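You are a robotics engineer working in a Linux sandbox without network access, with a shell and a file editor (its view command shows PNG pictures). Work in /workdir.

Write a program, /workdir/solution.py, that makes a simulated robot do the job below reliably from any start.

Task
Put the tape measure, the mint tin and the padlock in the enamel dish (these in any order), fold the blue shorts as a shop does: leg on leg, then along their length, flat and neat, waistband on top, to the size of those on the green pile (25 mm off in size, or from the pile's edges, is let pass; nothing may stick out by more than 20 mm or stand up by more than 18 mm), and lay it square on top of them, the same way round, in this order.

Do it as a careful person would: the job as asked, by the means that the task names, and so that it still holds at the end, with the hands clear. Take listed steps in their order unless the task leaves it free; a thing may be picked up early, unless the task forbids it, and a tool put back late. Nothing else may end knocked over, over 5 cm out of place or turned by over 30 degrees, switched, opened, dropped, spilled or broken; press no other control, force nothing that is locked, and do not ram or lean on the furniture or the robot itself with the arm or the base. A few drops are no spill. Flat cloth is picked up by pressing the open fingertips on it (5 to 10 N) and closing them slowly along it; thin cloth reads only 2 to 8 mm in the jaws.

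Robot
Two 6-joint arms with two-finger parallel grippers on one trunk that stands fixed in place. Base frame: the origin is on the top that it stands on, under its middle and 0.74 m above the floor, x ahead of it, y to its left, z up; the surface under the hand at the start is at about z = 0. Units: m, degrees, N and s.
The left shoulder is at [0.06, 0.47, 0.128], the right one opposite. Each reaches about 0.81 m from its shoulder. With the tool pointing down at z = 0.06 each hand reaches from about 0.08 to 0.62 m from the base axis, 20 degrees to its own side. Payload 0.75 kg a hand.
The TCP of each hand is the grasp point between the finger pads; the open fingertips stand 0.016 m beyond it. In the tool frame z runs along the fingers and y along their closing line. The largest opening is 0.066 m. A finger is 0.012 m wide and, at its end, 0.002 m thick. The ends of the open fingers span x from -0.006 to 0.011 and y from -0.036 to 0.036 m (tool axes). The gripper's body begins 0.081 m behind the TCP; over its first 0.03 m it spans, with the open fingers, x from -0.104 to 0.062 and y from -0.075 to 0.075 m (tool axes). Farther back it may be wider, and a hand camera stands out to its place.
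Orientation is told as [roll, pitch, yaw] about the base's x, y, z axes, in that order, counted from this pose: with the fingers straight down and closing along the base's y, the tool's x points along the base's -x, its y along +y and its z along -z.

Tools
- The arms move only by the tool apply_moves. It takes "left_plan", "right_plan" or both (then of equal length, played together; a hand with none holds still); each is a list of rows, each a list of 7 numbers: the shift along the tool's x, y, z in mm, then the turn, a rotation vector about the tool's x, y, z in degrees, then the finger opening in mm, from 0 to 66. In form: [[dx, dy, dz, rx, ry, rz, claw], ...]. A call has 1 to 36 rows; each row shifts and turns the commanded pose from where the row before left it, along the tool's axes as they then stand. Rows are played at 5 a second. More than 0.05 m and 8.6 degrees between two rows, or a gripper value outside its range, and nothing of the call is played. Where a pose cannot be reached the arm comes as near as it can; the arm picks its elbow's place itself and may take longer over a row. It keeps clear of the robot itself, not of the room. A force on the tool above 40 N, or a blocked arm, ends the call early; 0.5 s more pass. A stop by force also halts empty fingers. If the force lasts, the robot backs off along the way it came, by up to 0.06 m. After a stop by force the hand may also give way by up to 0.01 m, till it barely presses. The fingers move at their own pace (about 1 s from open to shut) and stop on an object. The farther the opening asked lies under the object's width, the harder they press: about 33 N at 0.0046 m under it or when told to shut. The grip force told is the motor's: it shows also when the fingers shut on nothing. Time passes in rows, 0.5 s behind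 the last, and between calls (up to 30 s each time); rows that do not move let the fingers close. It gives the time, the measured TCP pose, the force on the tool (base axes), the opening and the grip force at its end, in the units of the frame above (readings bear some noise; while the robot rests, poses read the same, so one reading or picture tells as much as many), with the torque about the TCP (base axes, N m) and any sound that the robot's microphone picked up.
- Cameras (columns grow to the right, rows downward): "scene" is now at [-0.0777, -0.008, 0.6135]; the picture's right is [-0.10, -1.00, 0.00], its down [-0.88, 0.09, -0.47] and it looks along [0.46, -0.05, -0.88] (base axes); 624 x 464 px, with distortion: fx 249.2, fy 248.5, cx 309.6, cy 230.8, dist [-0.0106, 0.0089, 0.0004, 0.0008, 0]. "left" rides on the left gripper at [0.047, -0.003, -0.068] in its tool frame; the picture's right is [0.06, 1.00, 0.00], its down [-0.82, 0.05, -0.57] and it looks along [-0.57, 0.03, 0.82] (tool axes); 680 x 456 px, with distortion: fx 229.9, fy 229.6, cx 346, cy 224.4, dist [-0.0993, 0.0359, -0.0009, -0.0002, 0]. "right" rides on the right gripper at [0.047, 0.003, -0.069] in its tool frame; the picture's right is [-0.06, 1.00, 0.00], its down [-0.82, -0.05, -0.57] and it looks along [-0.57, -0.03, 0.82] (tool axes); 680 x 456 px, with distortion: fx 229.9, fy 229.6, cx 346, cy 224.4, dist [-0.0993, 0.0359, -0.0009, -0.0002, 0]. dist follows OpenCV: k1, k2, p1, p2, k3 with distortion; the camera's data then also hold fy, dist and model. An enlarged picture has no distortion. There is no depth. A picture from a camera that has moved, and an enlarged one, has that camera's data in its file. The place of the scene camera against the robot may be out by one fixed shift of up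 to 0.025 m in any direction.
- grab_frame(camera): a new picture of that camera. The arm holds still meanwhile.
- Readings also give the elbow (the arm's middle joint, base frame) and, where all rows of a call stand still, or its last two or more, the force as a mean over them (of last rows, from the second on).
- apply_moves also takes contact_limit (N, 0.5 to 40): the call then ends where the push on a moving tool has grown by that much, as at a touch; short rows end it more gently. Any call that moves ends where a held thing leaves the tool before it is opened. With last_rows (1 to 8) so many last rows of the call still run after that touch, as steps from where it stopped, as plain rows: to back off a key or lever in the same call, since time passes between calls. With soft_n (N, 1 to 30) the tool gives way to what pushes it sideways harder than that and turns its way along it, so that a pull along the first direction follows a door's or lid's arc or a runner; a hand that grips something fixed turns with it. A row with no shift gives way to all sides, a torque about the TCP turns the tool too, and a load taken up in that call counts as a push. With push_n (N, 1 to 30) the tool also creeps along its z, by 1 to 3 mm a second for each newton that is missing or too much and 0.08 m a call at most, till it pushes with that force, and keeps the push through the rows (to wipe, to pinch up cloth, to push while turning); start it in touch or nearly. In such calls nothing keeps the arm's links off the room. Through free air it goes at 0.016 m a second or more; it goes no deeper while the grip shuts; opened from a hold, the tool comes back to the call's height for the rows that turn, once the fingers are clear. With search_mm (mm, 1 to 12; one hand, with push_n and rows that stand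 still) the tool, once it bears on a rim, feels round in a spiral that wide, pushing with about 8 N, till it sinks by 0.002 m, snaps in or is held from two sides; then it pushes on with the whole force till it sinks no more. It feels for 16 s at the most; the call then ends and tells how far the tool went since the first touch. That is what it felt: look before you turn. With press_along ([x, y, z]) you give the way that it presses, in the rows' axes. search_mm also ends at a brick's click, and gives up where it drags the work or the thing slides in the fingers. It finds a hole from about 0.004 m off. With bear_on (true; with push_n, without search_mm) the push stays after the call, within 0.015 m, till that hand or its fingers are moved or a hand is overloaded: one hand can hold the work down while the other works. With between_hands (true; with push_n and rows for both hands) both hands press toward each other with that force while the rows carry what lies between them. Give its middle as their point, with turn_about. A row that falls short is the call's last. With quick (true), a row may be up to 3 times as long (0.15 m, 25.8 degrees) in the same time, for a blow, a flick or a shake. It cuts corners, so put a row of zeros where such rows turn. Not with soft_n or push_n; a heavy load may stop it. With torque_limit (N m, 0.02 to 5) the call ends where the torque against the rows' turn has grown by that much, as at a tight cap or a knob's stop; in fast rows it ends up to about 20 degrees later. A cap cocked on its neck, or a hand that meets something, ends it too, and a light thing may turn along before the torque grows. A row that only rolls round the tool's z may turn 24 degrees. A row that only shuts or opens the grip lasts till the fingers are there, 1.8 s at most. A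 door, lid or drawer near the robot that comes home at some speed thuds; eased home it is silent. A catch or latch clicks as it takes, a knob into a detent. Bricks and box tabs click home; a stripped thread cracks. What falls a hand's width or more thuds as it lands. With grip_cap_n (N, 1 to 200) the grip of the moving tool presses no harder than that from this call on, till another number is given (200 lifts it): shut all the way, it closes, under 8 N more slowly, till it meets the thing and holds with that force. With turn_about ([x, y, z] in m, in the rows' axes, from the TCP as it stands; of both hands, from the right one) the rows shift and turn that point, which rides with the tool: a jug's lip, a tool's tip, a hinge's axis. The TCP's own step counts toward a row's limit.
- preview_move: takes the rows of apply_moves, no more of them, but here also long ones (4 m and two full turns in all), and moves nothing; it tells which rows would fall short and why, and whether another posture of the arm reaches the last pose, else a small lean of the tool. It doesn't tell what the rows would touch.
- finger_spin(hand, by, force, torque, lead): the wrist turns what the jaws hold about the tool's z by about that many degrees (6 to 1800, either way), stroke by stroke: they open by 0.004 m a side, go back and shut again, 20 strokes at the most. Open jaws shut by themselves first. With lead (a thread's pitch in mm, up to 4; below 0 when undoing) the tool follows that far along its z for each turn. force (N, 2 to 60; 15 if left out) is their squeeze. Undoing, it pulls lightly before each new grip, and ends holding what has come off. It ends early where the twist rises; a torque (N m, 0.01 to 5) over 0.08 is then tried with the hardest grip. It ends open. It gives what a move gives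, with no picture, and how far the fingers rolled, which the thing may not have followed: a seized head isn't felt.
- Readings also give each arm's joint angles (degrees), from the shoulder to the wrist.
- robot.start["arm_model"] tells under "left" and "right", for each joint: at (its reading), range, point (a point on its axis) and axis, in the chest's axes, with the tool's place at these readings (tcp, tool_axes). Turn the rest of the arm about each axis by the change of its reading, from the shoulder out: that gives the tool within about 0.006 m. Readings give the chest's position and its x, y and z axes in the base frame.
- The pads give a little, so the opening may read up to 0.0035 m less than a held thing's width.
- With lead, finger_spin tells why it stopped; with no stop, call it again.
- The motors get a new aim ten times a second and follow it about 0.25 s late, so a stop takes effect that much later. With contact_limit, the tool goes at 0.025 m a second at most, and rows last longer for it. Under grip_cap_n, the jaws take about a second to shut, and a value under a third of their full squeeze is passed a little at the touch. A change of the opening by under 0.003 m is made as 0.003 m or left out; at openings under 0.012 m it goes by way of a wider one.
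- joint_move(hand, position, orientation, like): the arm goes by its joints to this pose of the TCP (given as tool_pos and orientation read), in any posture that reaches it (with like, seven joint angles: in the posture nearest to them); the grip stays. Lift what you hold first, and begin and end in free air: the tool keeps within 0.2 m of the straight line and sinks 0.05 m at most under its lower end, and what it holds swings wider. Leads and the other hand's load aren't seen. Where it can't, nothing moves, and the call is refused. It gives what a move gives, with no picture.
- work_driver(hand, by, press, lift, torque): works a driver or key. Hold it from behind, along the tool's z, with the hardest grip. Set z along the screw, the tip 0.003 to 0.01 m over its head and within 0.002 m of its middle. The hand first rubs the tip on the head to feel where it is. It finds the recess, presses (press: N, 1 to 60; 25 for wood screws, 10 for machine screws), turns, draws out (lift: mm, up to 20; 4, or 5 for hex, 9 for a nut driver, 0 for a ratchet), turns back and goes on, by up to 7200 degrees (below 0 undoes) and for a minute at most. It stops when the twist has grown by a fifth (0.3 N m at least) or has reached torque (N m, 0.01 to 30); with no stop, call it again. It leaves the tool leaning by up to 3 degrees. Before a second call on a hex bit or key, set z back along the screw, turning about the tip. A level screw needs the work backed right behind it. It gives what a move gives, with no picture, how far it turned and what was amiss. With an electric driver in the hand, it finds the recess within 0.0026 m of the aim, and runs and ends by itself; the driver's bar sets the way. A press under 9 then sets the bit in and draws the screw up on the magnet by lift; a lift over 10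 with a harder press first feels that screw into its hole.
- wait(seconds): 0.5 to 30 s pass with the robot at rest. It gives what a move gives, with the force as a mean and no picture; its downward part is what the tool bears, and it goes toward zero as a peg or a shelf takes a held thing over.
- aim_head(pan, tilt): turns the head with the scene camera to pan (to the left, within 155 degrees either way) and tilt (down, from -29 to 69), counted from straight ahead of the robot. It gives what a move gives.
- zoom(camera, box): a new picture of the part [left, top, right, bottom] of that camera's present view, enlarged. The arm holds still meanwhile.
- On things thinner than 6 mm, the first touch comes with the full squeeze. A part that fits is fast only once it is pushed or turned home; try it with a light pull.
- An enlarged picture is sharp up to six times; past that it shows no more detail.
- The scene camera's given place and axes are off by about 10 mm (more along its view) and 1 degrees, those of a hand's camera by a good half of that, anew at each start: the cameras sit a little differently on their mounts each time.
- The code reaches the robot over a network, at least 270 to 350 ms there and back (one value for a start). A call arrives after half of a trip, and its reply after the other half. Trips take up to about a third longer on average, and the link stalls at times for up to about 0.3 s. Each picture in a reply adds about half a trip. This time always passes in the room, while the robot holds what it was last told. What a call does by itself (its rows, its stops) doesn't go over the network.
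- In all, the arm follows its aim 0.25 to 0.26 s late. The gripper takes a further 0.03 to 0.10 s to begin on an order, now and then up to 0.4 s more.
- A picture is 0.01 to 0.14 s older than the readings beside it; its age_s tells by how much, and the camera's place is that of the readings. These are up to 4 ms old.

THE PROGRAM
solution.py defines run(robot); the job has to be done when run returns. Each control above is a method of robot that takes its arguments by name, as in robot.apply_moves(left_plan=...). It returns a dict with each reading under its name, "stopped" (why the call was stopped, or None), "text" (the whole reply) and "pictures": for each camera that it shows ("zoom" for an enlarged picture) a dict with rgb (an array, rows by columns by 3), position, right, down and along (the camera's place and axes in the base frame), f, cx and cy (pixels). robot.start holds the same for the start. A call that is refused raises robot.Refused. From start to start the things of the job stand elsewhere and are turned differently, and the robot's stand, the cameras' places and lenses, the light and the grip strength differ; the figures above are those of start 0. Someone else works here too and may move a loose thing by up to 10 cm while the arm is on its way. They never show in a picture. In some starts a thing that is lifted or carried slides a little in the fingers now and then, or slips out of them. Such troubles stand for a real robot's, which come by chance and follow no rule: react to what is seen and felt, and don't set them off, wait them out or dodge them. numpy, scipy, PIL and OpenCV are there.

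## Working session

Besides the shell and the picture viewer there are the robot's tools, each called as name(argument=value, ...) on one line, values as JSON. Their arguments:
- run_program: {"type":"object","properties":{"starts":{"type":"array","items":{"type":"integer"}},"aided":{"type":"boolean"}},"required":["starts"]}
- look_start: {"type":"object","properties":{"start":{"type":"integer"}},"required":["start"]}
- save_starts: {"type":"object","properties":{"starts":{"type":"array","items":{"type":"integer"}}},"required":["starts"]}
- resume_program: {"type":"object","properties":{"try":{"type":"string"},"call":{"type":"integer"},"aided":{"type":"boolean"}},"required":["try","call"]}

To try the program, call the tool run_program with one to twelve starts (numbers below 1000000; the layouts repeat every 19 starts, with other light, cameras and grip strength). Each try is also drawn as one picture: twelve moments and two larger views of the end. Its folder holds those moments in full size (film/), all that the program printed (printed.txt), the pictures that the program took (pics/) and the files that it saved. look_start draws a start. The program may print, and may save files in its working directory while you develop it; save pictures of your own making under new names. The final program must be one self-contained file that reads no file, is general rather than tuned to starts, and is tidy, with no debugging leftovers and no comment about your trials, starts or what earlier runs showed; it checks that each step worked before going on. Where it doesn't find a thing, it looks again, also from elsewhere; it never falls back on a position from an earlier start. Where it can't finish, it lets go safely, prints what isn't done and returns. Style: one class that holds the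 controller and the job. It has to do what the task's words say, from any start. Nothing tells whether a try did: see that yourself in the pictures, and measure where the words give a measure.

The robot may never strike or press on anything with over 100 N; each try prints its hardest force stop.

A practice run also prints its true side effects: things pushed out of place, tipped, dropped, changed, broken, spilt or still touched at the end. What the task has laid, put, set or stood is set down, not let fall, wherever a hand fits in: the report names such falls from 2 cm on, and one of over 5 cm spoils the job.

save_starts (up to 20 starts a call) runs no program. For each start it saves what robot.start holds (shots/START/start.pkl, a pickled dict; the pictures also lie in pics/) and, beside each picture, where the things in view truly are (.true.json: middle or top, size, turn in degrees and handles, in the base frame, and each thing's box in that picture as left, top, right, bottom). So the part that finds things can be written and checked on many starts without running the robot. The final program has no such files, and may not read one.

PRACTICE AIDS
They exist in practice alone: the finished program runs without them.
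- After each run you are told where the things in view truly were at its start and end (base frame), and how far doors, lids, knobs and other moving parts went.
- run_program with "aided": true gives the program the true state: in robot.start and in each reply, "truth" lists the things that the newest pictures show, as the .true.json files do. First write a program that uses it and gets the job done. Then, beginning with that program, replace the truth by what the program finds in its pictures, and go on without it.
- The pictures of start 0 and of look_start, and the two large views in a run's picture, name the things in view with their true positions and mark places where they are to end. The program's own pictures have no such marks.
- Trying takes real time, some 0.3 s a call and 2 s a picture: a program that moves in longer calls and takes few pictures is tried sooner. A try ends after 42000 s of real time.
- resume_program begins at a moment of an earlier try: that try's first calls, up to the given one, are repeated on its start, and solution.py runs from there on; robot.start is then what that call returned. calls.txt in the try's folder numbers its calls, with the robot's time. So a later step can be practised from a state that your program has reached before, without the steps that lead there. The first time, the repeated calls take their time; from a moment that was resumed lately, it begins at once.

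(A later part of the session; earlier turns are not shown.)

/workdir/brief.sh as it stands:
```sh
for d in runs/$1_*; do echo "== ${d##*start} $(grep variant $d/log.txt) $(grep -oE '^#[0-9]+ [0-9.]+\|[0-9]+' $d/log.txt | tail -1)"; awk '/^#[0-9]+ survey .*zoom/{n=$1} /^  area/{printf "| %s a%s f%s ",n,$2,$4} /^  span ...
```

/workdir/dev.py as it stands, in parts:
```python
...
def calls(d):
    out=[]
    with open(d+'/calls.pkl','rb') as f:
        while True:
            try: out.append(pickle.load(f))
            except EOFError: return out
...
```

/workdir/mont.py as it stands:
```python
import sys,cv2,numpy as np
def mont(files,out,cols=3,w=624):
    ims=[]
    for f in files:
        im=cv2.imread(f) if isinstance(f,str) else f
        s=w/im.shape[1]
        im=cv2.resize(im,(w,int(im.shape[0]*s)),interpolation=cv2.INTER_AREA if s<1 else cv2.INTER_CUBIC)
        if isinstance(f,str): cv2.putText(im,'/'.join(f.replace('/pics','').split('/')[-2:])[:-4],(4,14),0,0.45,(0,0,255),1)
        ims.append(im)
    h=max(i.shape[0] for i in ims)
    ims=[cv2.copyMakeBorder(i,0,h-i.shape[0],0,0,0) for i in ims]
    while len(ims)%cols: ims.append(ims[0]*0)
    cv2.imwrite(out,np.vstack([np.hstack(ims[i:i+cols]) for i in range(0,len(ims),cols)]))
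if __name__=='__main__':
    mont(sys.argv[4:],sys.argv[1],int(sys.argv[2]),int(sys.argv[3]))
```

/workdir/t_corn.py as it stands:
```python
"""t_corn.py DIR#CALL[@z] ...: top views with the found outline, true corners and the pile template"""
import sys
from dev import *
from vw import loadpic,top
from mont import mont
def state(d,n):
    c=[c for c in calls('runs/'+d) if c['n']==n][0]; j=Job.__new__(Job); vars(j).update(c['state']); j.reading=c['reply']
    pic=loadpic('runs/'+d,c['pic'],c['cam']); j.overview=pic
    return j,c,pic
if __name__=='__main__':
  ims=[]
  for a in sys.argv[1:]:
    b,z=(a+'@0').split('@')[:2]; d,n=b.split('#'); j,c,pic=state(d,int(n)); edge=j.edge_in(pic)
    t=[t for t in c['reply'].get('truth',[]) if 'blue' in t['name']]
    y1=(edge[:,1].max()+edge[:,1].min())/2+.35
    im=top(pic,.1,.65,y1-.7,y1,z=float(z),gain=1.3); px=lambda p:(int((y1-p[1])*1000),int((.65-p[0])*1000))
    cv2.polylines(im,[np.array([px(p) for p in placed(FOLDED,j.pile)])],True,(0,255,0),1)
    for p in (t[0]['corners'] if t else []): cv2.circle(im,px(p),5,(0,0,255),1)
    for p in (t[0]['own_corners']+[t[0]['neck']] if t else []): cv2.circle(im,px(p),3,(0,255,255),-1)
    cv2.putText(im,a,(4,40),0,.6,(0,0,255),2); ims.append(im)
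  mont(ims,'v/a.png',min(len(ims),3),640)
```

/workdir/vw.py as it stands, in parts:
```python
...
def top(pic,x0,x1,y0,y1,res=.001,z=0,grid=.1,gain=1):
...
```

run_program(starts=[133,134,135,137,138,139,141,142,145,147,150,151], aided=true)

```text
start 133: the program ran to its end; ended at 364 s after 199 calls; force stops 0; side effects: none; picture: runs/036_start133/film.png
truly, at the start (base frame, m): tape measure middle [0.599, -0.27, 0.01], turned 73.0 degrees; pocket dish top [0.31, -0.36, 0.004], turned 90.0 degrees; mint tin middle [0.535, -0.19, 0.009], turned -136.0 degrees; padlock middle [0.454, -0.405, 0.008], turned -123.0 degrees; blue shorts middle [0.348, 0.095, 0.029], its own corners (two of the hem, then the upper outer ends) [[0.425, 0.04, 0.008], [0.425, 0.157, 0.001], [0.272, 0.11, 0.002], [0.384, 0.003, 0.005]], the middle of its top edge [0.278, 0.004, 0.002], 20% lying open; folded green shorts middle [0.416, 0.495, 0.024], turned 107.0 degrees; folded green shorts middle [0.422, 0.498, 0.008], turned 105.0 degrees; enamel dish middle [0.31, -0.36, 0.013], turned 90.0 degrees
truly, at the end (base frame, m): tape measure middle [0.282, -0.339, 0.014], turned -180.0 degrees; pocket dish top [0.311, -0.36, 0.004], turned 90.0 degrees; mint tin middle [0.353, -0.366, 0.013], turned -87.0 degrees; padlock middle [0.284, -0.387, 0.012], turned 92.0 degrees; blue shorts middle [0.328, -0.006, 0.022], its own corners (two of the hem, then the upper outer ends) [[0.5, -0.007, 0.012], [0.487, 0.003, 0.004], [0.277, 0.105, 0.011], [0.247, 0.091, 0.001]], the middle of its top edge [0.281, 0.03, 0.001], 24% lying open; enamel dish middle [0.311, -0.36, 0.013], turned 90.0 degrees; folded green shorts middle [0.401, 0.493, 0.024],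 turned 104.0 degrees; folded green shorts middle [0.406, 0.493, 0.008], turned 102.0 degrees; clay flower pot middle [-0.11, 0.62, 0.05], turned 90.0 degrees
Looking at the shorts again: they do not lie leg on leg.
STOP time

start 134: the program ran to its end; ended at 462 s after 235 calls; force stops 0; side effects: none; picture: runs/036_start134/film.png
truly, at the start (base frame, m): tape measure middle [0.492, -0.327, 0.01], turned -167.0 degrees; pocket dish top [0.327, -0.295, 0.004], turned -171.0 degrees; mint tin middle [0.533, -0.205, 0.009], turned 61.0 degrees; padlock middle [0.35, -0.138, 0.008], turned -84.0 degrees; blue shorts middle [0.358, 0.049, 0.029], its own corners (two of the hem, then the upper outer ends) [[0.432, -0.01, 0.008], [0.439, 0.107, 0.001], [0.283, 0.068, 0.002], [0.389, -0.045, 0.005]], the middle of its top edge [0.283, -0.038, 0.002], 20% lying open; enamel dish middle [0.327, -0.295, 0.013], turned -171.0 degrees
truly, at the end (base frame, m): tape measure middle [0.345, -0.262, 0.014], turned -172.0 degrees; pocket dish top [0.327, -0.296, 0.004], turned -171.0 degrees; mint tin middle [0.334, -0.337, 0.013], turned 6.0 degrees; padlock middle [0.297, -0.265, 0.012], turned 5.0 degrees; blue shorts middle [0.196, 0.087, 0.013], its own corners (two of the hem, then the upper outer ends) [[0.191, -0.16, 0.017], [0.195, -0.148, 0.018], [0.256, 0.27, 0.018], [0.262, 0.262, 0.016]], the middle of its top edge [0.209, 0.31, 0.002], 28% lying open; folded green shorts middle [0.355, 0.459, 0.024], turned 106.0 degrees; folded green shorts middle [0.361, 0.457, 0.008], turned 105.0 degrees; enamel dish middle [0.327, -0.296, 0.013], turned -171.0 degrees
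Looking at the shorts again: the fingers came up empty.
Looking at the shorts again: they do not lie leg on leg.
STOP time

start 135: the program ran to its end; ended at 444 s after 228 calls; force stops 0; side effects: none; picture: runs/036_start135/film.png
truly, at the start (base frame, m): tape measure middle [0.42, -0.392, 0.01], turned 71.0 degrees; pocket dish top [0.26, -0.31, 0.004], turned 90.0 degrees; mint tin middle [0.351, -0.167, 0.009], turned -123.0 degrees; padlock middle [0.514, -0.423, 0.008], turned -154.0 degrees; blue shorts middle [0.354, 0.136, 0.029], its own corners (two of the hem, then the upper outer ends) [[0.384, 0.046, 0.008], [0.453, 0.141, 0.001], [0.301, 0.192, 0.002], [0.329, 0.041, 0.005]], the middle of its top edge [0.243, 0.104, 0.002], 20% lying open; folded green shorts middle [0.366, 0.449, 0.024], turned 101.0 degrees; folded green shorts middle [0.369, 0.456, 0.008], turned 99.0 degrees; enamel dish middle [0.26, -0.31, 0.013], turned 90.0 degrees
truly, at the end (base frame, m): tape measure middle [0.242, -0.287, 0.014], turned -178.0 degrees; pocket dish top [0.264, -0.312, 0.004], turned 90.0 degrees; mint tin middle [0.308, -0.317, 0.013], turned -85.0 degrees; padlock middle [0.235, -0.343, 0.012], turned 98.0 degrees; blue shorts middle [0.359, 0.159, 0.012], its own corners (two of the hem, then the upper outer ends) [[0.577, 0.31, 0.026], [0.576, 0.312, 0.003], [0.128, 0.161, 0.013], [0.135, 0.159, 0.013]], the middle of its top edge [0.175, -0.016, 0.01], 37% lying open; folded green shorts middle [0.355, 0.46, 0.024], turned 105.0 degrees; folded green shorts middle [0.36, 0.459, 0.008], turned 104.0 degrees; enamel dish middle [0.264, -0.312, 0.013], turned 90.0 degrees
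Looking at the shorts again: forced slip.
Looking at the shorts again: they do not lie leg on leg.
STOP time

start 137: the program ran to its end; ended at 484 s after 247 calls; force stops 0; side effects: none; picture: runs/036_start137/film.png
truly, at the start (base frame, m): tape measure middle [0.58, -0.204, 0.01], turned -61.0 degrees; pocket dish top [0.31, -0.31, 0.004], turned 90.0 degrees; mint tin middle [0.331, -0.151, 0.009], turned -139.0 degrees; padlock middle [0.42, -0.421, 0.008], turned 83.0 degrees; blue shorts middle [0.412, 0.06, 0.029], its own corners (two of the hem, then the upper outer ends) [[0.494, 0.012, 0.008], [0.483, 0.129, 0.001], [0.335, 0.066, 0.002], [0.457, -0.028, 0.005]], the middle of its top edge [0.351, -0.038, 0.002], 20% lying open; folded green shorts middle [0.396, 0.553, 0.024], turned 77.0 degrees; folded green shorts middle [0.399, 0.554, 0.008], turned 75.0 degrees; enamel dish middle [0.31, -0.31, 0.013], turned 90.0 degrees
truly, at the end (base frame, m): tape measure middle [0.281, -0.293, 0.014], turned -3.0 degrees; pocket dish top [0.31, -0.311, 0.004], turned 90.0 degrees; mint tin middle [0.353, -0.313, 0.013], turned -93.0 degrees; padlock middle [0.277, -0.338, 0.012], turned 88.0 degrees; blue shorts middle [0.253, 0.05, 0.011], its own corners (two of the hem, then the upper outer ends) [[0.194, -0.116, 0.043], [0.198, 0.267, 0.013], [0.451, 0.239, 0.003], [0.46, -0.103, 0.001]], the middle of its top edge [0.468, 0.052, 0.002], 60% lying open; folded green shorts middle [0.395, 0.549, 0.024], turned 80.0 degrees; folded green shorts middle [0.399, 0.548, 0.008], turned 77.0 degrees; enamel dish middle [0.31, -0.311, 0.013], turned 90.0 degrees
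Looking at the shorts again: they do not lie leg on leg.
STOP time

start 138: the program ran to its end; ended at 537 s after 320 calls; force stops 0; side effects: none; picture: runs/036_start138/film.png
truly, at the start (base frame, m): tape measure middle [0.393, -0.428, 0.01], turned -7.0 degrees; pocket dish top [0.26, -0.31, 0.004], turned 90.0 degrees; mint tin middle [0.418, -0.257, 0.009], turned 69.0 degrees; padlock middle [0.484, -0.143, 0.008], turned 164.0 degrees; blue shorts middle [0.337, 0.089, 0.029], its own corners (two of the hem, then the upper outer ends) [[0.418, 0.038, 0.008], [0.41, 0.155, 0.001], [0.26, 0.098, 0.002], [0.379, -0.001, 0.005]], the middle of its top edge [0.273, -0.007, 0.002], 20% lying open; enamel dish middle [0.26, -0.31, 0.013], turned 90.0 degrees
truly, at the end (base frame, m): tape measure middle [0.231, -0.284, 0.014], turned 87.0 degrees; pocket dish top [0.262, -0.311, 0.004], turned 89.0 degrees; mint tin middle [0.302, -0.309, 0.013], turned 86.0 degrees; padlock middle [0.233, -0.335, 0.012], turned 86.0 degrees; blue shorts middle [0.336, 0.096, 0.005], its own corners (two of the hem, then the upper outer ends) [[0.567, 0.378, 0.015], [0.568, -0.198, 0.009], [0.108, -0.079, 0.01], [0.1, 0.281, 0.014]], the middle of its top edge [0.11, 0.087, 0.012], 90% lying open; folded green shorts middle [0.335, 0.604, 0.024], turned 98.0 degrees; folded green shorts middle [0.34, 0.613, 0.008], turned 95.0 degrees; enamel dish middle [0.262, -0.311, 0.013], turned 89.0 degrees
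Looking at the shorts again: the way to the cloth was blocked.
Looking at the shorts again: the way to the cloth was blocked.
Looking at the shorts again: the way to the cloth was blocked.
Looking at the shorts again: the way to the cloth was blocked.
Looking at the shorts again: the way to the cloth was blocked.
Looking at the shorts again: the way to the cloth was blocked.
Looking at the shorts again: the way to the cloth was blocked.
Looking at the shorts again: the way to the cloth was blocked.
Looking at the shorts again: the way to the cloth was blocked.
STOP time

start 139: the program ran to its end; ended at 583 s after 361 calls; force stops 0; side effects: none; picture: runs/036_start139/film.png
truly, at the start (base frame, m): tape measure middle [0.448, -0.416, 0.01], turned 154.0 degrees; pocket dish top [0.31, -0.36, 0.004], turned 90.0 degrees; mint tin middle [0.556, -0.414, 0.009], turned 147.0 degrees; padlock middle [0.523, -0.323, 0.008], turned 76.0 degrees; blue shorts middle [0.378, 0.015, 0.029], its own corners (two of the hem, then the upper outer ends) [[0.411, -0.075, 0.008], [0.477, 0.022, 0.001], [0.324, 0.069, 0.002], [0.357, -0.082, 0.005]], the middle of its top edge [0.269, -0.022, 0.002], 20% lying open; folded green shorts middle [0.372, 0.485, 0.024], turned 97.0 degrees; folded green shorts middle [0.377, 0.495, 0.008], turned 94.0 degrees; enamel dish middle [0.31, -0.36, 0.013], turned 90.0 degrees
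truly, at the end (base frame, m): tape measure middle [0.281, -0.341, 0.014], turned -92.0 degrees; pocket dish top [0.31, -0.361, 0.004], turned 90.0 degrees; mint tin middle [0.352, -0.365, 0.013], turned -94.0 degrees; padlock middle [0.28, -0.387, 0.012], turned 85.0 degrees; blue shorts middle [0.323, 0.049, 0.005], its own corners (two of the hem, then the upper outer ends) [[0.539, -0.24, 0.017], [0.563, 0.327, 0.014], [0.107, 0.237, 0.017], [0.098, -0.104, 0.019]], the middle of its top edge [0.097, 0.042, 0.018], 89% lying open; folded green shorts middle [0.365, 0.476, 0.024], turned 91.0 degrees; enamel dish middle [0.31, -0.361, 0.013], turned 90.0 degrees; folded green shorts middle [0.372, 0.479, 0.008], turned 91.0 degrees
Looking at the shorts again: the way to the cloth was blocked.
Looking at the shorts again: they do not lie leg on leg.
Looking at the shorts again: the way to the cloth was blocked.
Looking at the shorts again: they do not lie leg on leg.
Looking at the shorts again: the way to the cloth was blocked.
Looking at the shorts again: they do not lie leg on leg.
Looking at the shorts again: the way to the cloth was blocked.
Looking at the shorts again: they do not lie leg on leg.
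Looking at the shorts again: the way to the cloth was blocked.
Looking at the shorts again: they do not lie leg on leg.
Looking at the shorts again: the way to the cloth was blocked.
Looking at the shorts again: they do not lie leg on leg.
Looking at the shorts again: the way to the cloth was blocked.
Looking at the shorts again: they do not lie leg on leg.
Looking at the shorts again: the way to the cloth was blocked.
Looking at the shorts again: they do not lie leg on leg.
Looking at the shorts again: the way to the cloth was blocked.
Looking at the shorts again: they do not lie leg on leg.
Looking at the shorts again: the way to the cloth was blocked.
Looking at the shorts again: they do not lie leg on leg.
Looking at the shorts again: the way to the cloth was blocked.
Looking at the shorts again: they do not lie leg on leg.
Looking at the shorts again: the way to the cloth was blocked.
Looking at the shorts again: they do not lie leg on leg.
Looking at the shorts again: the way to the cloth was blocked.
Looking at the shorts again: they do not lie leg on leg.
Looking at the shorts again: the way to the cloth was blocked.
Looking at the shorts again: they do not lie leg on leg.
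Looking at the shorts again: the way to the cloth was blocked.
Looking at the shorts again: they do not lie leg on leg.
Looking at the shorts again: the way to the cloth was blocked.
Looking at the shorts again: they do not lie leg on leg.
Not done: the shorts folded and on the pile, the last look at the dish (the shorts did not come out neat).

start 141: the program ran to its end; ended at 321 s after 180 calls; force stops 0; side effects: none; picture: runs/036_start141/film.png
truly, at the start (base frame, m): tape measure middle [0.462, -0.456, 0.01], turned 122.0 degrees; pocket dish top [0.26, -0.31, 0.004], turned 90.0 degrees; mint tin middle [0.538, -0.289, 0.009], turned -50.0 degrees; padlock middle [0.52, -0.205, 0.008], turned 82.0 degrees; blue shorts middle [0.299, 0.111, 0.029], its own corners (two of the hem, then the upper outer ends) [[0.356, 0.034, 0.008], [0.392, 0.145, 0.001], [0.232, 0.147, 0.002], [0.305, 0.012, 0.005]], the middle of its top edge [0.204, 0.045, 0.002], 20% lying open; folded green shorts middle [0.354, 0.567, 0.024], turned 84.0 degrees; folded green shorts middle [0.362, 0.572, 0.008], turned 81.0 degrees; enamel dish middle [0.26, -0.31, 0.013], turned 90.0 degrees
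truly, at the end (base frame, m): tape measure middle [0.235, -0.293, 0.014], turned 177.0 degrees; pocket dish top [0.263, -0.312, 0.004], turned 90.0 degrees; mint tin middle [0.307, -0.316, 0.013], turned 88.0 degrees; padlock middle [0.232, -0.34, 0.012], turned 89.0 degrees; blue shorts middle [0.336, 0.021, 0.021], its own corners (two of the hem, then the upper outer ends) [[0.508, 0.046, 0.003], [0.492, -0.013, 0.001], [0.207, 0.118, 0.004], [0.169, 0.108, 0.001]], the middle of its top edge [0.277, 0.03, 0.002], 27% lying open; folded green shorts middle [0.354, 0.567, 0.024], turned 84.0 degrees; folded green shorts middle [0.362, 0.572, 0.008], turned 81.0 degrees; enamel dish middle [0.263, -0.312, 0.013], turned 90.0 degrees
Looking at the shorts again: they do not lie leg on leg.
STOP time

start 142: the program ran to its end; ended at 419 s after 227 calls; force stops 0; side effects: none; picture: runs/036_start142/film.png
truly, at the start (base frame, m): tape measure middle [0.457, -0.23, 0.01], turned -102.0 degrees; pocket dish top [0.361, -0.381, 0.004], turned 11.0 degrees; mint tin middle [0.54, -0.255, 0.009], turned 156.0 degrees; padlock middle [0.446, -0.079, 0.008], turned 19.0 degrees; blue shorts middle [0.312, 0.116, 0.029], its own corners (two of the hem, then the upper outer ends) [[0.37, 0.04, 0.008], [0.404, 0.152, 0.001], [0.244, 0.151, 0.002], [0.32, 0.017, 0.005]], the middle of its top edge [0.219, 0.048, 0.002], 20% lying open; enamel dish middle [0.361, -0.381, 0.013], turned 11.0 degrees
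truly, at the end (base frame, m): tape measure middle [0.384, -0.347, 0.014], turned -82.0 degrees; pocket dish top [0.36, -0.381, 0.004], turned 11.0 degrees; mint tin middle [0.37, -0.42, 0.013], turned -169.0 degrees; padlock middle [0.33, -0.356, 0.012], turned 12.0 degrees; blue shorts middle [0.221, 0.0, 0.014], its own corners (two of the hem, then the upper outer ends) [[0.252, -0.182, 0.044], [0.211, -0.218, 0.006], [0.398, 0.115, 0.017], [0.248, 0.24, 0.027]], the middle of its top edge [0.265, 0.228, 0.002], 40% lying open; folded green shorts middle [0.348, 0.595, 0.024], turned 100.0 degrees; folded green shorts middle [0.351, 0.597, 0.008], turned 97.0 degrees; enamel dish middle [0.36, -0.381, 0.013], turned 11.0 degrees
Looking at the shorts again: they do not lie leg on leg.
STOP time

start 145: the program ran to its end; ended at 489 s after 231 calls; force stops 0; side effects: none; picture: runs/036_start145/film.png
truly, at the start (base frame, m): tape measure middle [0.527, -0.387, 0.01], turned 129.0 degrees; pocket dish top [0.334, -0.347, 0.004], turned -180.0 degrees; mint tin middle [0.544, -0.277, 0.009], turned 85.0 degrees; padlock middle [0.386, -0.177, 0.008], turned 41.0 degrees; blue shorts middle [0.279, 0.11, 0.029], its own corners (two of the hem, then the upper outer ends) [[0.351, 0.048, 0.008], [0.362, 0.165, 0.001], [0.205, 0.131, 0.002], [0.307, 0.015, 0.005]], the middle of its top edge [0.201, 0.025, 0.002], 20% lying open; enamel dish middle [0.334, -0.347, 0.013], turned -180.0 degrees
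truly, at the end (base frame, m): tape measure middle [0.359, -0.314, 0.014], turned 90.0 degrees; pocket dish top [0.334, -0.347, 0.004], turned -180.0 degrees; mint tin middle [0.335, -0.389, 0.013], turned 1.0 degrees; padlock middle [0.31, -0.32, 0.012], turned 0.0 degrees; blue shorts middle [0.277, -0.038, 0.014], its own corners (two of the hem, then the upper outer ends) [[0.152, 0.284, 0.022], [0.257, -0.217, 0.002], [0.414, -0.113, 0.043], [0.479, 0.048, 0.014]], the middle of its top edge [0.349, -0.053, 0.007], 52% lying open; folded green shorts middle [0.342, 0.479, 0.024], turned 108.0 degrees; folded green shorts middle [0.353, 0.472, 0.008], turned 108.0 degrees; enamel dish middle [0.334, -0.347, 0.013], turned -180.0 degrees
Looking at the shorts again: the cloth slipped.
STOP time

start 147: the program ran to its end; ended at 431 s after 222 calls; force stops 0; side effects: none; picture: runs/036_start147/film.png
truly, at the start (base frame, m): tape measure middle [0.496, -0.394, 0.01], turned 89.0 degrees; pocket dish top [0.26, -0.31, 0.004], turned 90.0 degrees; mint tin middle [0.413, -0.193, 0.009], turned 94.0 degrees; padlock middle [0.419, -0.362, 0.008], turned 104.0 degrees; blue shorts middle [0.225, 0.079, 0.029], its own corners (two of the hem, then the upper outer ends) [[0.305, 0.028, 0.008], [0.298, 0.145, 0.001], [0.148, 0.088, 0.002], [0.267, -0.011, 0.005]], the middle of its top edge [0.16, -0.017, 0.002], 20% lying open; enamel dish middle [0.26, -0.31, 0.013], turned 90.0 degrees
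truly, at the end (base frame, m): tape measure middle [0.238, -0.289, 0.014], turned -180.0 degrees; pocket dish top [0.263, -0.31, 0.004], turned 90.0 degrees; mint tin middle [0.304, -0.31, 0.013], turned 88.0 degrees; padlock middle [0.234, -0.338, 0.012], turned 91.0 degrees; blue shorts middle [0.359, 0.005, 0.021], its own corners (two of the hem, then the upper outer ends) [[0.566, 0.009, 0.022], [0.554, 0.006, 0.031], [0.147, 0.079, 0.003], [0.258, 0.102, 0.012]], the middle of its top edge [0.27, 0.063, 0.002], 27% lying open; folded green shorts middle [0.352, 0.524, 0.024], turned 87.0 degrees; folded green shorts middle [0.359, 0.528, 0.008], turned 86.0 degrees; enamel dish middle [0.263, -0.31, 0.013], turned 90.0 degrees
Looking at the shorts again: the cloth slipped.
Looking at the shorts again: they do not lie leg on leg.
STOP time

start 150: the program ran to its end; ended at 446 s after 228 calls; force stops 0; side effects: none; picture: runs/036_start150/film.png
truly, at the start (base frame, m): tape measure middle [0.579, -0.341, 0.01], turned 109.0 degrees; pocket dish top [0.31, -0.36, 0.004], turned 90.0 degrees; mint tin middle [0.445, -0.302, 0.009], turned 28.0 degrees; padlock middle [0.578, -0.243, 0.008], turned -159.0 degrees; blue shorts middle [0.386, 0.064, 0.029], its own corners (two of the hem, then the upper outer ends) [[0.452, -0.005, 0.008], [0.474, 0.11, 0.001], [0.315, 0.092, 0.002], [0.404, -0.033, 0.005]], the middle of its top edge [0.3, -0.013, 0.002], 20% lying open; enamel dish middle [0.31, -0.36, 0.013], turned 90.0 degrees
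truly, at the end (base frame, m): tape measure middle [0.274, -0.335, 0.014], turned -178.0 degrees; pocket dish top [0.308, -0.362, 0.004], turned 91.0 degrees; mint tin middle [0.35, -0.363, 0.013], turned 90.0 degrees; padlock middle [0.278, -0.39, 0.012], turned 91.0 degrees; blue shorts middle [0.275, 0.105, 0.012], its own corners (two of the hem, then the upper outer ends) [[0.094, -0.203, 0.026], [0.221, 0.258, 0.031], [0.39, 0.287, 0.001], [0.481, -0.001, 0.005]], the middle of its top edge [0.471, 0.15, 0.007], 57% lying open; folded green shorts middle [0.331, 0.471, 0.024], turned 96.0 degrees; folded green shorts middle [0.335, 0.472, 0.008], turned 96.0 degrees; enamel dish middle [0.308, -0.362, 0.013], turned 91.0 degrees
Looking at the shorts again: they do not lie leg on leg.
STOP time

start 151: the program ran to its end; ended at 443 s after 225 calls; force stops 0; side effects: none; picture: runs/036_start151/film.png
truly, at the start (base frame, m): tape measure middle [0.589, -0.346, 0.01], turned 68.0 degrees; pocket dish top [0.31, -0.36, 0.004], turned 90.0 degrees; mint tin middle [0.475, -0.236, 0.009], turned 104.0 degrees; padlock middle [0.589, -0.203, 0.008], turned 75.0 degrees; blue shorts middle [0.289, 0.009, 0.029], its own corners (two of the hem, then the upper outer ends) [[0.356, -0.059, 0.008], [0.376, 0.057, 0.001], [0.217, 0.036, 0.002], [0.309, -0.088, 0.005]], the middle of its top edge [0.204, -0.07, 0.002], 20% lying open; folded green shorts middle [0.328, 0.453, 0.024], turned 103.0 degrees; enamel dish middle [0.31, -0.36, 0.013], turned 90.0 degrees; folded green shorts middle [0.33, 0.459, 0.008], turned 100.0 degrees
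truly, at the end (base frame, m): tape measure middle [0.282, -0.338, 0.014], turned 175.0 degrees; pocket dish top [0.313, -0.361, 0.004], turned 90.0 degrees; mint tin middle [0.352, -0.357, 0.013], turned 88.0 degrees; padlock middle [0.279, -0.388, 0.012], turned 87.0 degrees; blue shorts middle [0.242, 0.004, 0.013], its own corners (two of the hem, then the upper outer ends) [[0.527, -0.116, 0.006], [0.133, 0.303, 0.032], [0.328, -0.037, 0.008], [0.104, -0.094, 0.043]], the middle of its top edge [0.248, -0.146, 0.019], 44% lying open; folded green shorts middle [0.317, 0.446, 0.024], turned 95.0 degrees; enamel dish middle [0.313, -0.361, 0.013], turned 90.0 degrees; folded green shorts middle [0.323, 0.448, 0.008], turned 94.0 degrees; clay flower pot middle [-0.11, 0.62, 0.05], turned 90.0 degrees
Looking at the shorts again: the cloth slipped.
Looking at the shorts again: the cloth slipped.
STOP time
```

```bash
cd /workdir; sh brief.sh 036 | cut -c1-520; awk '/> side_lane/{n++} /== before smoothing/{f=1} f{print; k++} k>12{exit}' runs/036_start133/log.txt | cut -c1-220
```

```text
== 133  #194 359.0|1952
| #77 a.22 f.257 s.210 d.42 any | #89 a.39 f.251 s.337 d.27 legs | #104 a.42 f.220 s.539 d.35 legs | #121 a.66 f.166 s.351 d.47 waist | #144 a.97 f.015 front.030 | #160 a.48 f.250 | #167 a.37 f.253 !do-not | #173 a.37 f.253 SHAKE any | #187 a.24 f.238 !- 
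== 134  #230 456.4|2608
| #77 a.22 f.254 s.212 d.42 any | #89 a.40 f.246 s.553 d.32 legs | #107 a.64 f.157 s.346 d.47 waist | #129 a.96 f.015 front.033 | #145 a.50 f.253 | #152 a.43 f.256 | #170 a.41 f.249 !fingers-came | #184 a.40 f.250 !do-not | #194 a.41 f.268 SHAKE any | #208 a.29 f.258 s.375 d.20 legs | #223 a.29 f.263 !- 
== 135  #223 439.4|2826
| #77 a.21 f.232 s.343 d.40 any | #93 a.40 f.215 s.342 d.47 !slip- | #113 a.27 f.236 s.378 d.45 legs | #131 a.49 f.133 s.501 d.40 any | #147 a.56 f.166 s.318 d.47 waist | #168 a.85 f.065 front.031 s.336 d.47 waist | #187 a.94 f.022 front.031 | #203 a.49 f.259 | #210 a.38 f.267 !do-not | #216 a.38 f.267 !- 
== 137  #242 479.1|2843
| #87 a.22 f.253 s.513 d.41 any | #102 a.61 f.155 s.340 d.47 waist | #125 a.96 f.015 front.032 | #141 a.49 f.251 | #148 a.43 f.255 !do-not | #154 a.43 f.255 SHAKE any | #168 a.30 f.234 s.432 d.35 any | #183 a.62 f.158 s.377 d.47 waist | #205 a.90 f.116 s.408 d.47 legs | #218 a.65 f.154 s.436 d.45 legs | #235 a.61 f.145 !- 
== 138  #314 533.4|2549
| #83 a.21 f.255 s.290 d.43 any | #96 a.40 f.218 s.402 d.47 any | #112 a.58 f.163 !way-to | #123 a.58 f.163 !way-to | #134 a.58 f.163 !way-to | #145 a.58 f.163 !way-to | #156 a.58 f.163 SHAKE any | #171 a.31 f.285 s.400 d.38 legs | #187 a.57 f.154 !way-to | #198 a.57 f.154 !way-to | #209 a.57 f.154 !way-to | #220 a.57 f.154 !way-to | #231 a.57 f.154 !way-to | #242 a.57 f.153 SHAKE any | #258 a.31 f.302 s.420 d.46 any | #273 a.58 f.158 s.537 d.40 legs | #289 a.76 f.142 s.351 d.47 waist | #312 a.90 f.021 front.005 !-
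== 139  #359 580.4|1620
| #77 a.22 f.231 s.351 d.40 any | #93 a.44 f.200 s.210 d.47 waist | #107 a.50 f.214 s.535 d.46 legs | #120 a.62 f.176 s.339 d.47 waist | #143 a.90 f.030 front.031 !way-to | #150 a.90 f.030 !do-not | #156 a.90 f.030 front.031 !way-to | #163 a.90 f.030 !do-not | #169 a.90 f.030 front.029 !way-to | #176 a.90 f.030 !do-not | #182 a.90 f.030 front.030 !way-to | #189 a.90 f.030 !do-not | #195 a.90 f.030 front.031 !way-to | #202 a.90 f.030 !do-not | #208 a.90 f.030 front.031 !way-to | #215 a.90 f.030 !do-not | #221 a.90 f
== 141  #174 316.9|1777
| #73 a.21 f.260 s.240 d.40 any | #87 a.42 f.213 s.355 d.47 waist | #111 a.91 f.042 front.031 s.344 d.47 waist | #130 a.94 f.023 front.032 | #146 a.49 f.252 | #153 a.39 f.264 !do-not | #159 a.39 f.264 SHAKE any | #173 a.28 f.257 !- 
== 142  #221 414.4|2720
| #76 a.22 f.261 s.288 d.38 any | #91 a.38 f.233 s.531 d.29 legs | #108 a.60 f.175 s.353 d.47 waist | #130 a.95 f.021 front.032 | #146 a.49 f.251 | #153 a.45 f.248 | #161 a.45 f.249  held [ .0035  .0682  .0411 -.0599] free [ .0045  .0813  .0321 -.059 ] ACC False | #181 a.33 f.212 !do-not | #191 a.33 f.186 SHAKE any | #205 a.29 f.239 s.402 d.22 any | #220 a.40 f.257 !- 
== 145  #226 484.0|2856
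| #77 a.21 f.248 s.277 d.42 any | #90 a.36 f.232 s.217 d.47 waist | #104 a.51 f.231 s.545 d.38 legs | #117 a.69 f.169 s.342 d.47 waist | #140 a.96 f.018 front.022 | #156 a.49 f.255 | #163 a.45 f.252 | #176 a.45 f.260 !cloth-slipped | #193 a.20 f.233 SHAKE any | #204 a.34 f.229 s.442 d.45 any | #219 a.54 f.158 !- 
== 147  #217 426.7|2572
| #77 a.21 f.235 s.504 d.45 !cloth-slipped | #95 a.28 f.262 s.397 d.47 legs | #110 a.51 f.188 s.443 d.47 legs | #125 a.60 f.152 s.511 d.46 legs | #142 a.63 f.150 s.323 d.47 waist | #164 a.91 f.023 front.030 | #182 a.49 f.255 | #189 a.41 f.289 !do-not | #195 a.41 f.289 SHAKE any | #209 a.27 f.237 !- 
== 150  #223 440.9|2733
| #77 a.22 f.260 s.308 d.37 any | #90 a.47 f.210 s.297 d.47 waist | #111 a.96 f.017 front.033 | #127 a.47 f.258 | #134 a.42 f.275 !do-not | #140 a.42 f.275 SHAKE any | #154 a.26 f.246 s.362 d.21 any | #166 a.37 f.244 s.358 d.43 waist | #186 a.61 f.148 s.270 d.47 legs | #199 a.67 f.204 s.461 d.44 legs | #216 a.60 f.173 !- 
== 151  #220 438.1|2537
| #77 a.21 f.263 s.221 d.35 any | #89 a.39 f.217 s.336 d.31 legs | #104 a.48 f.146 s.363 d.47 waist | #125 a.96 f.017 front.032 !cloth-slipped | #140 a.38 f.218 s.536 d.43 any | #157 a.71 f.176 s.364 d.47 waist | #180 a.93 f.019 front.031 !cloth-slipped | #195 a.35 f.230 s.484 d.47 waist | #213 a.43 f.177 !- 
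== before smoothing
#159 survey 187_scene.png ([[0.589, 0.118, 0.041], [0.595, 0.133, 0.014], [0.16, 0.0, 0.012], [0.15, -0.02, 0.023]], [0.148, -0.174, 0.005], 0.46, 0.043)
#160 survey 188_zoom.png ([[0.589, 0.118, 0.041], [0.595, 0.133, 0.014], [0.16, 0.0, 0.012], [0.15, -0.02, 0.023]], [0.148, -0.174, 0.005], 0.46, 0.043)
  area 0.48 flat 0.250 strip 0.013
#161 296.9|1540 smooth l p=[ 0.319 -0.044  0.058] e=[ -2.   3. -11.] F=[-3.7, 6.9, -0.3] w=63.6 
#162 305.1|1628 smooth l p=[0.547 0.047 0.021] e=[ -6.  -7. -10.] F=[6.0, -6.2, 5.6] w=66.0 
#163 307.3|1665 smooth l p=[0.551 0.162 0.061] e=[ -3.  -2. -25.] F=[8.0, -4.2, -0.2] w=66.0 
#164 308.6|1675 park l p=[0.546 0.165 0.1  ] e=[ -5.  -1. -28.] F=[0.7, -0.9, -2.0] w=66.0 
#166 survey 195_scene.png ([[0.593, 0.22, 0.04], [0.607, 0.233, 0.014], [0.151, 0.204, 0.012], [0.138, 0.188, 0.026]], [0.123, 0.031, 0.005], 0.36, 0.054)
#167 survey 196_zoom.png ([[0.593, 0.22, 0.04], [0.607, 0.233, 0.014], [0.151, 0.204, 0.012], [0.138, 0.188, 0.026]], [0.123, 0.031, 0.005], 0.36, 0.054)
  area 0.37 flat 0.253 strip 0.075
  setback they do not lie leg on leg
#168 313.2|1680 park l p=[0.221 0.659 0.236] e=[ 1. -1. -4.] F=[1.8, 1.2, 0.8] w=66.0 
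```

```bash
cd /workdir && grep -h -B3 "setback the way" runs/036_start138/log.txt | head -12 | cut -c1-250; grep -h -B4 "setback the way" runs/036_start139/log.txt | head -5 | cut -c1-250; for s in 145 147 151; do grep -h -B5 "setback the cloth slipped" runs/036_start$s/log.txt | cut -c1-170; done; python - <<'E'
from dev import *
for s,n in ((138,117),(139,145)):
    for c in calls('runs/036_start%d'%s):
        if n-2<=c['n']<=n+2 and c['name']=='apply_moves' and 'out of reach' in c['reply']['text']: print(c['n'],c['reply']['text'][:500])
E
```

```text
  > wide_grips [] {'left': Grip(point=array([0.5077, 0.1715]), yaw=170.1153780630457, opening=54, side=0, least=0.0003), 'right': Grip(point=array([0.1446, 0.2348]), yaw=-9.884621936954282, opening=54, side=0, least=0.0003)}
#117 188.1|714 pinch l p=[0.506 0.176 0.083] e=[-0.  3. 57.] F=[-0.6, -0.2, 1.1] w=54.2 
#117 188.1|714 pinch r p=[0.118 0.2   0.077] e=[-18. -24.  56.] F=[-0.4, -7.6, 0.6] w=54.2 
  setback the way to the cloth was blocked
--
  > wide_grips [] {'left': Grip(point=array([0.5077, 0.1715]), yaw=169.81701684238806, opening=54, side=0, least=0.0003), 'right': Grip(point=array([0.1373, 0.238 ]), yaw=-10.182983157611945, opening=54, side=0, least=0.0003)}
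#128 204.3|731 pinch l p=[0.504 0.177 0.099] e=[-2.  5. 73.] F=[-6.0, 4.1, -1.0] w=54.2 
#128 204.3|731 pinch r p=[0.114 0.191 0.083] e=[-14. -37.  62.] F=[0.4, -6.8, 0.0] w=54.2 
  setback the way to the cloth was blocked
--
  > wide_grips [] {'left': Grip(point=array([0.5076, 0.1718]), yaw=169.865281538965, opening=54, side=0, least=0.0003), 'right': Grip(point=array([0.1373, 0.238 ]), yaw=-10.134718461034993, opening=54, side=0, least=0.0003)}
#139 220.5|749 pinch l p=[0.503 0.179 0.1  ] e=[-3.  6. 74.] F=[-5.5, 3.7, -1.0] w=54.2 
  > front_sign [] 0.030514948070049286
  > seam_ends [] {'left': array([ 0.1028, -0.1183]), 'right': array([ 0.514, -0.238])}
#145 273.3|1278 pinch l p=[ 0.086 -0.072  0.09 ] e=[-9. 37. 72.] F=[1.3, 6.3, -0.5] w=37.1 
#145 273.3|1278 pinch r p=[ 0.509 -0.24   0.095] e=[-3. -7. 75.] F=[-2.1, -1.6, 0.0] w=35.7 
  setback the way to the cloth was blocked
#178 361.9|1828 pinch r p=[0.387 0.038 0.016] e=[ 2. -4. -5.] F=[-4.5, -8.2, 6.0] w=8.3 
#179 365.6|1879 carry l p=[0.344 0.294 0.329] e=[  2.  -1. -10.] F=[-0.8, -0.7, -3.3] w=3.6 
#179 365.6|1879 carry r p=[0.298 0.048 0.323] e=[  4.   4. -20.] F=[2.4, 4.7, -0.2] w=6.8 
#180 369.0|1917 carry l p=[0.248 0.539 0.338] e=[  39. -100.   -4.] F=[-0.3, 0.4, -2.3] w=3.6 stopped in row 10 (right hand): the held thing left the tool; the commanded 
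#180 369.0|1917 carry r p=[0.197 0.22  0.328] e=[ 42. -66.  -7.] F=[1.3, 3.8, 2.3] w=0.0 stopped in row 10 (right hand): the held thing left the tool; the commanded pose 
  setback the cloth slipped
#85 hang 105_scene.png ([[0.384, -0.242, 0.388], [0.449, 0.294, 0.367], [0.344, 0.157, 0.156], [0.383, -0.116, 0.194]], [0.425, 0.049, 0.174], 0.16, 0.513)
  span 0.504 drop 0.45
  > side_lane [] -0.19
#86 140.7|386 carry l p=[0.179 0.313 0.067] e=[44. 13. 36.] F=[2.7, -2.1, 0.4] w=3.1 stopped in row 24 (right hand): the held thing left the tool; the commanded pose is n
#86 140.7|386 carry r p=[ 0.183 -0.206  0.072] e=[48. -3. 41.] F=[1.4, 2.0, 0.6] w=0.0 stopped in row 24 (right hand): the held thing left the tool; the commanded pose is
  setback the cloth slipped
#129 218.7|834 pinch l p=[ 0.145 -0.082  0.025] e=[-5.  2.  5.] F=[-1.2, -4.2, 11.5] w=41.0 
#130 220.5|849 pinch l p=[ 0.145 -0.071  0.022] e=[-5.  0.  2.] F=[0.0, -9.1, 6.8] w=2.7 
  > side_lane [] -0.19
#131 222.8|869 carry l p=[ 0.144 -0.048  0.068] e=[ 13. 191. -98.] F=[-0.2, 4.1, 0.2] w=0.0 stopped in row 5 (left hand): the held thing left the tool; the commanded pose
#131 222.8|869 carry r p=[ 0.565 -0.182  0.121] e=[  22.  204. -174.] F=[-6.6, -3.4, -2.7] w=1.6 stopped in row 5 (left hand): the held thing left the tool; the commanded
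  setback the cloth slipped
--
#184 345.7|1790 pinch r p=[ 0.553 -0.17   0.022] e=[-3. -4.  2.] F=[1.2, 0.7, 1.5] w=42.0 
#185 347.6|1813 pinch r p=[ 0.552 -0.158  0.018] e=[-4. -4. -2.] F=[-5.6, -4.7, 3.6] w=2.4 
  > side_lane [] -0.19
#186 349.8|1834 carry l p=[ 0.131 -0.038  0.064] e=[ -12.  207. -109.] F=[-0.6, 1.7, -0.3] w=0.0 stopped in row 4 (left hand): the held thing left the tool; the commanded
#186 349.8|1834 carry r p=[ 0.54  -0.134  0.098] e=[  -6.  251. -190.] F=[2.9, 3.5, 1.1] w=2.4 stopped in row 4 (left hand): the held thing left the tool; the commanded p
  setback the cloth slipped
117 time: 188.1
left_tool_pos: [0.506, 0.1757, 0.0833]
left_orientation: [-0.8, -0.6, -167.8]
left_contact_force: [-0.6, -0.2, 1.1]
left_torque: [0.02, -0.03, 0.03]
left_grip_width: 0.0542
left_grasp_force: 0.1
left_joint angles: [33.5, 40.4, 0.0, 56.2, -0.1, 84.3, -134.4]
left_elbow: [0.2599, 0.3379, 0.3182]
right_tool_pos: [0.1182, 0.1999, 0.0768]
right_orientation: [-1.1, -46.6, 46.5]
right_contact_force: [-0.4, -7.6, 0.6]
right_torque: [0.03, 0.1, -0.01]
right_grip_width: 0.0542
right_grasp_forc
145 time: 273.3
left_tool_pos: [0.0863, -0.0725, 0.0904]
left_orientation: [4.6, -25.5, -3.4]
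left_contact_force: [1.3, 6.3, -0.5]
left_torque: [-0.05, 0.03, -0.06]
left_grip_width: 0.0371
left_grasp_force: 0.1
left_joint angles: [96.2, 46.3, 0.0, 48.0, -25.1, 92.0, 94.3]
left_elbow: [0.032, 0.214, 0.292]
left hand out of reach, approached as far as the arm can: row 18 (row 18: the arm would meet the robot's body; short by 0.021 m and 1.0 degrees)
right_tool_pos: [0.5091, -0.2399, 0.0946]
right_orie
```

```bash
cd /workdir; export OMP_NUM_THREADS=1; cat > t_str.py <<'E'
"""t_str.py DIR#CALL ...: strips, rectified"""
import re
from t_corn import *
def strip(d,n,tag=''):
    j,c,pic=state(d,n); t=[t for t in c['reply']['truth'] if 'blue' in t['name']][0]
    yc=t['neck'][1]; x0,x1,y0,y1=.1,.66,yc-.03,yc+.36; res=.001
    im=top(pic,x0,x1,y0,y1,res=res,z=.012,gain=1.5,grid=0)[:560,:390]; px=lambda p:(int((y1-p[1])/res),int((x1-p[0])/res))
    for q,p in enumerate(t['own_corners']): cv2.circle(im,px(p),3,(0,255,255) if q%2==0 else (0,0,255),-1)
    cv2.putText(im,f"{d[9:]}#{n} {t['top_z']} {tag}",(4,20),0,.6,(0,0,255),2); return im
if __name__=='__main__':
    mont([strip(a.split('#')[0],int(a.split('#')[1])) for a in sys.argv[1:]],'v/a.png',5,390)
E
python t_str.py $(for d in runs/036_*; do n=$(grep -A2 "== before" $d/log.txt | sed -n 3p | cut -d' ' -f1); [ -n "$n" ] && echo "${d#runs/}$n"; done)
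```

```text
(no output)
```

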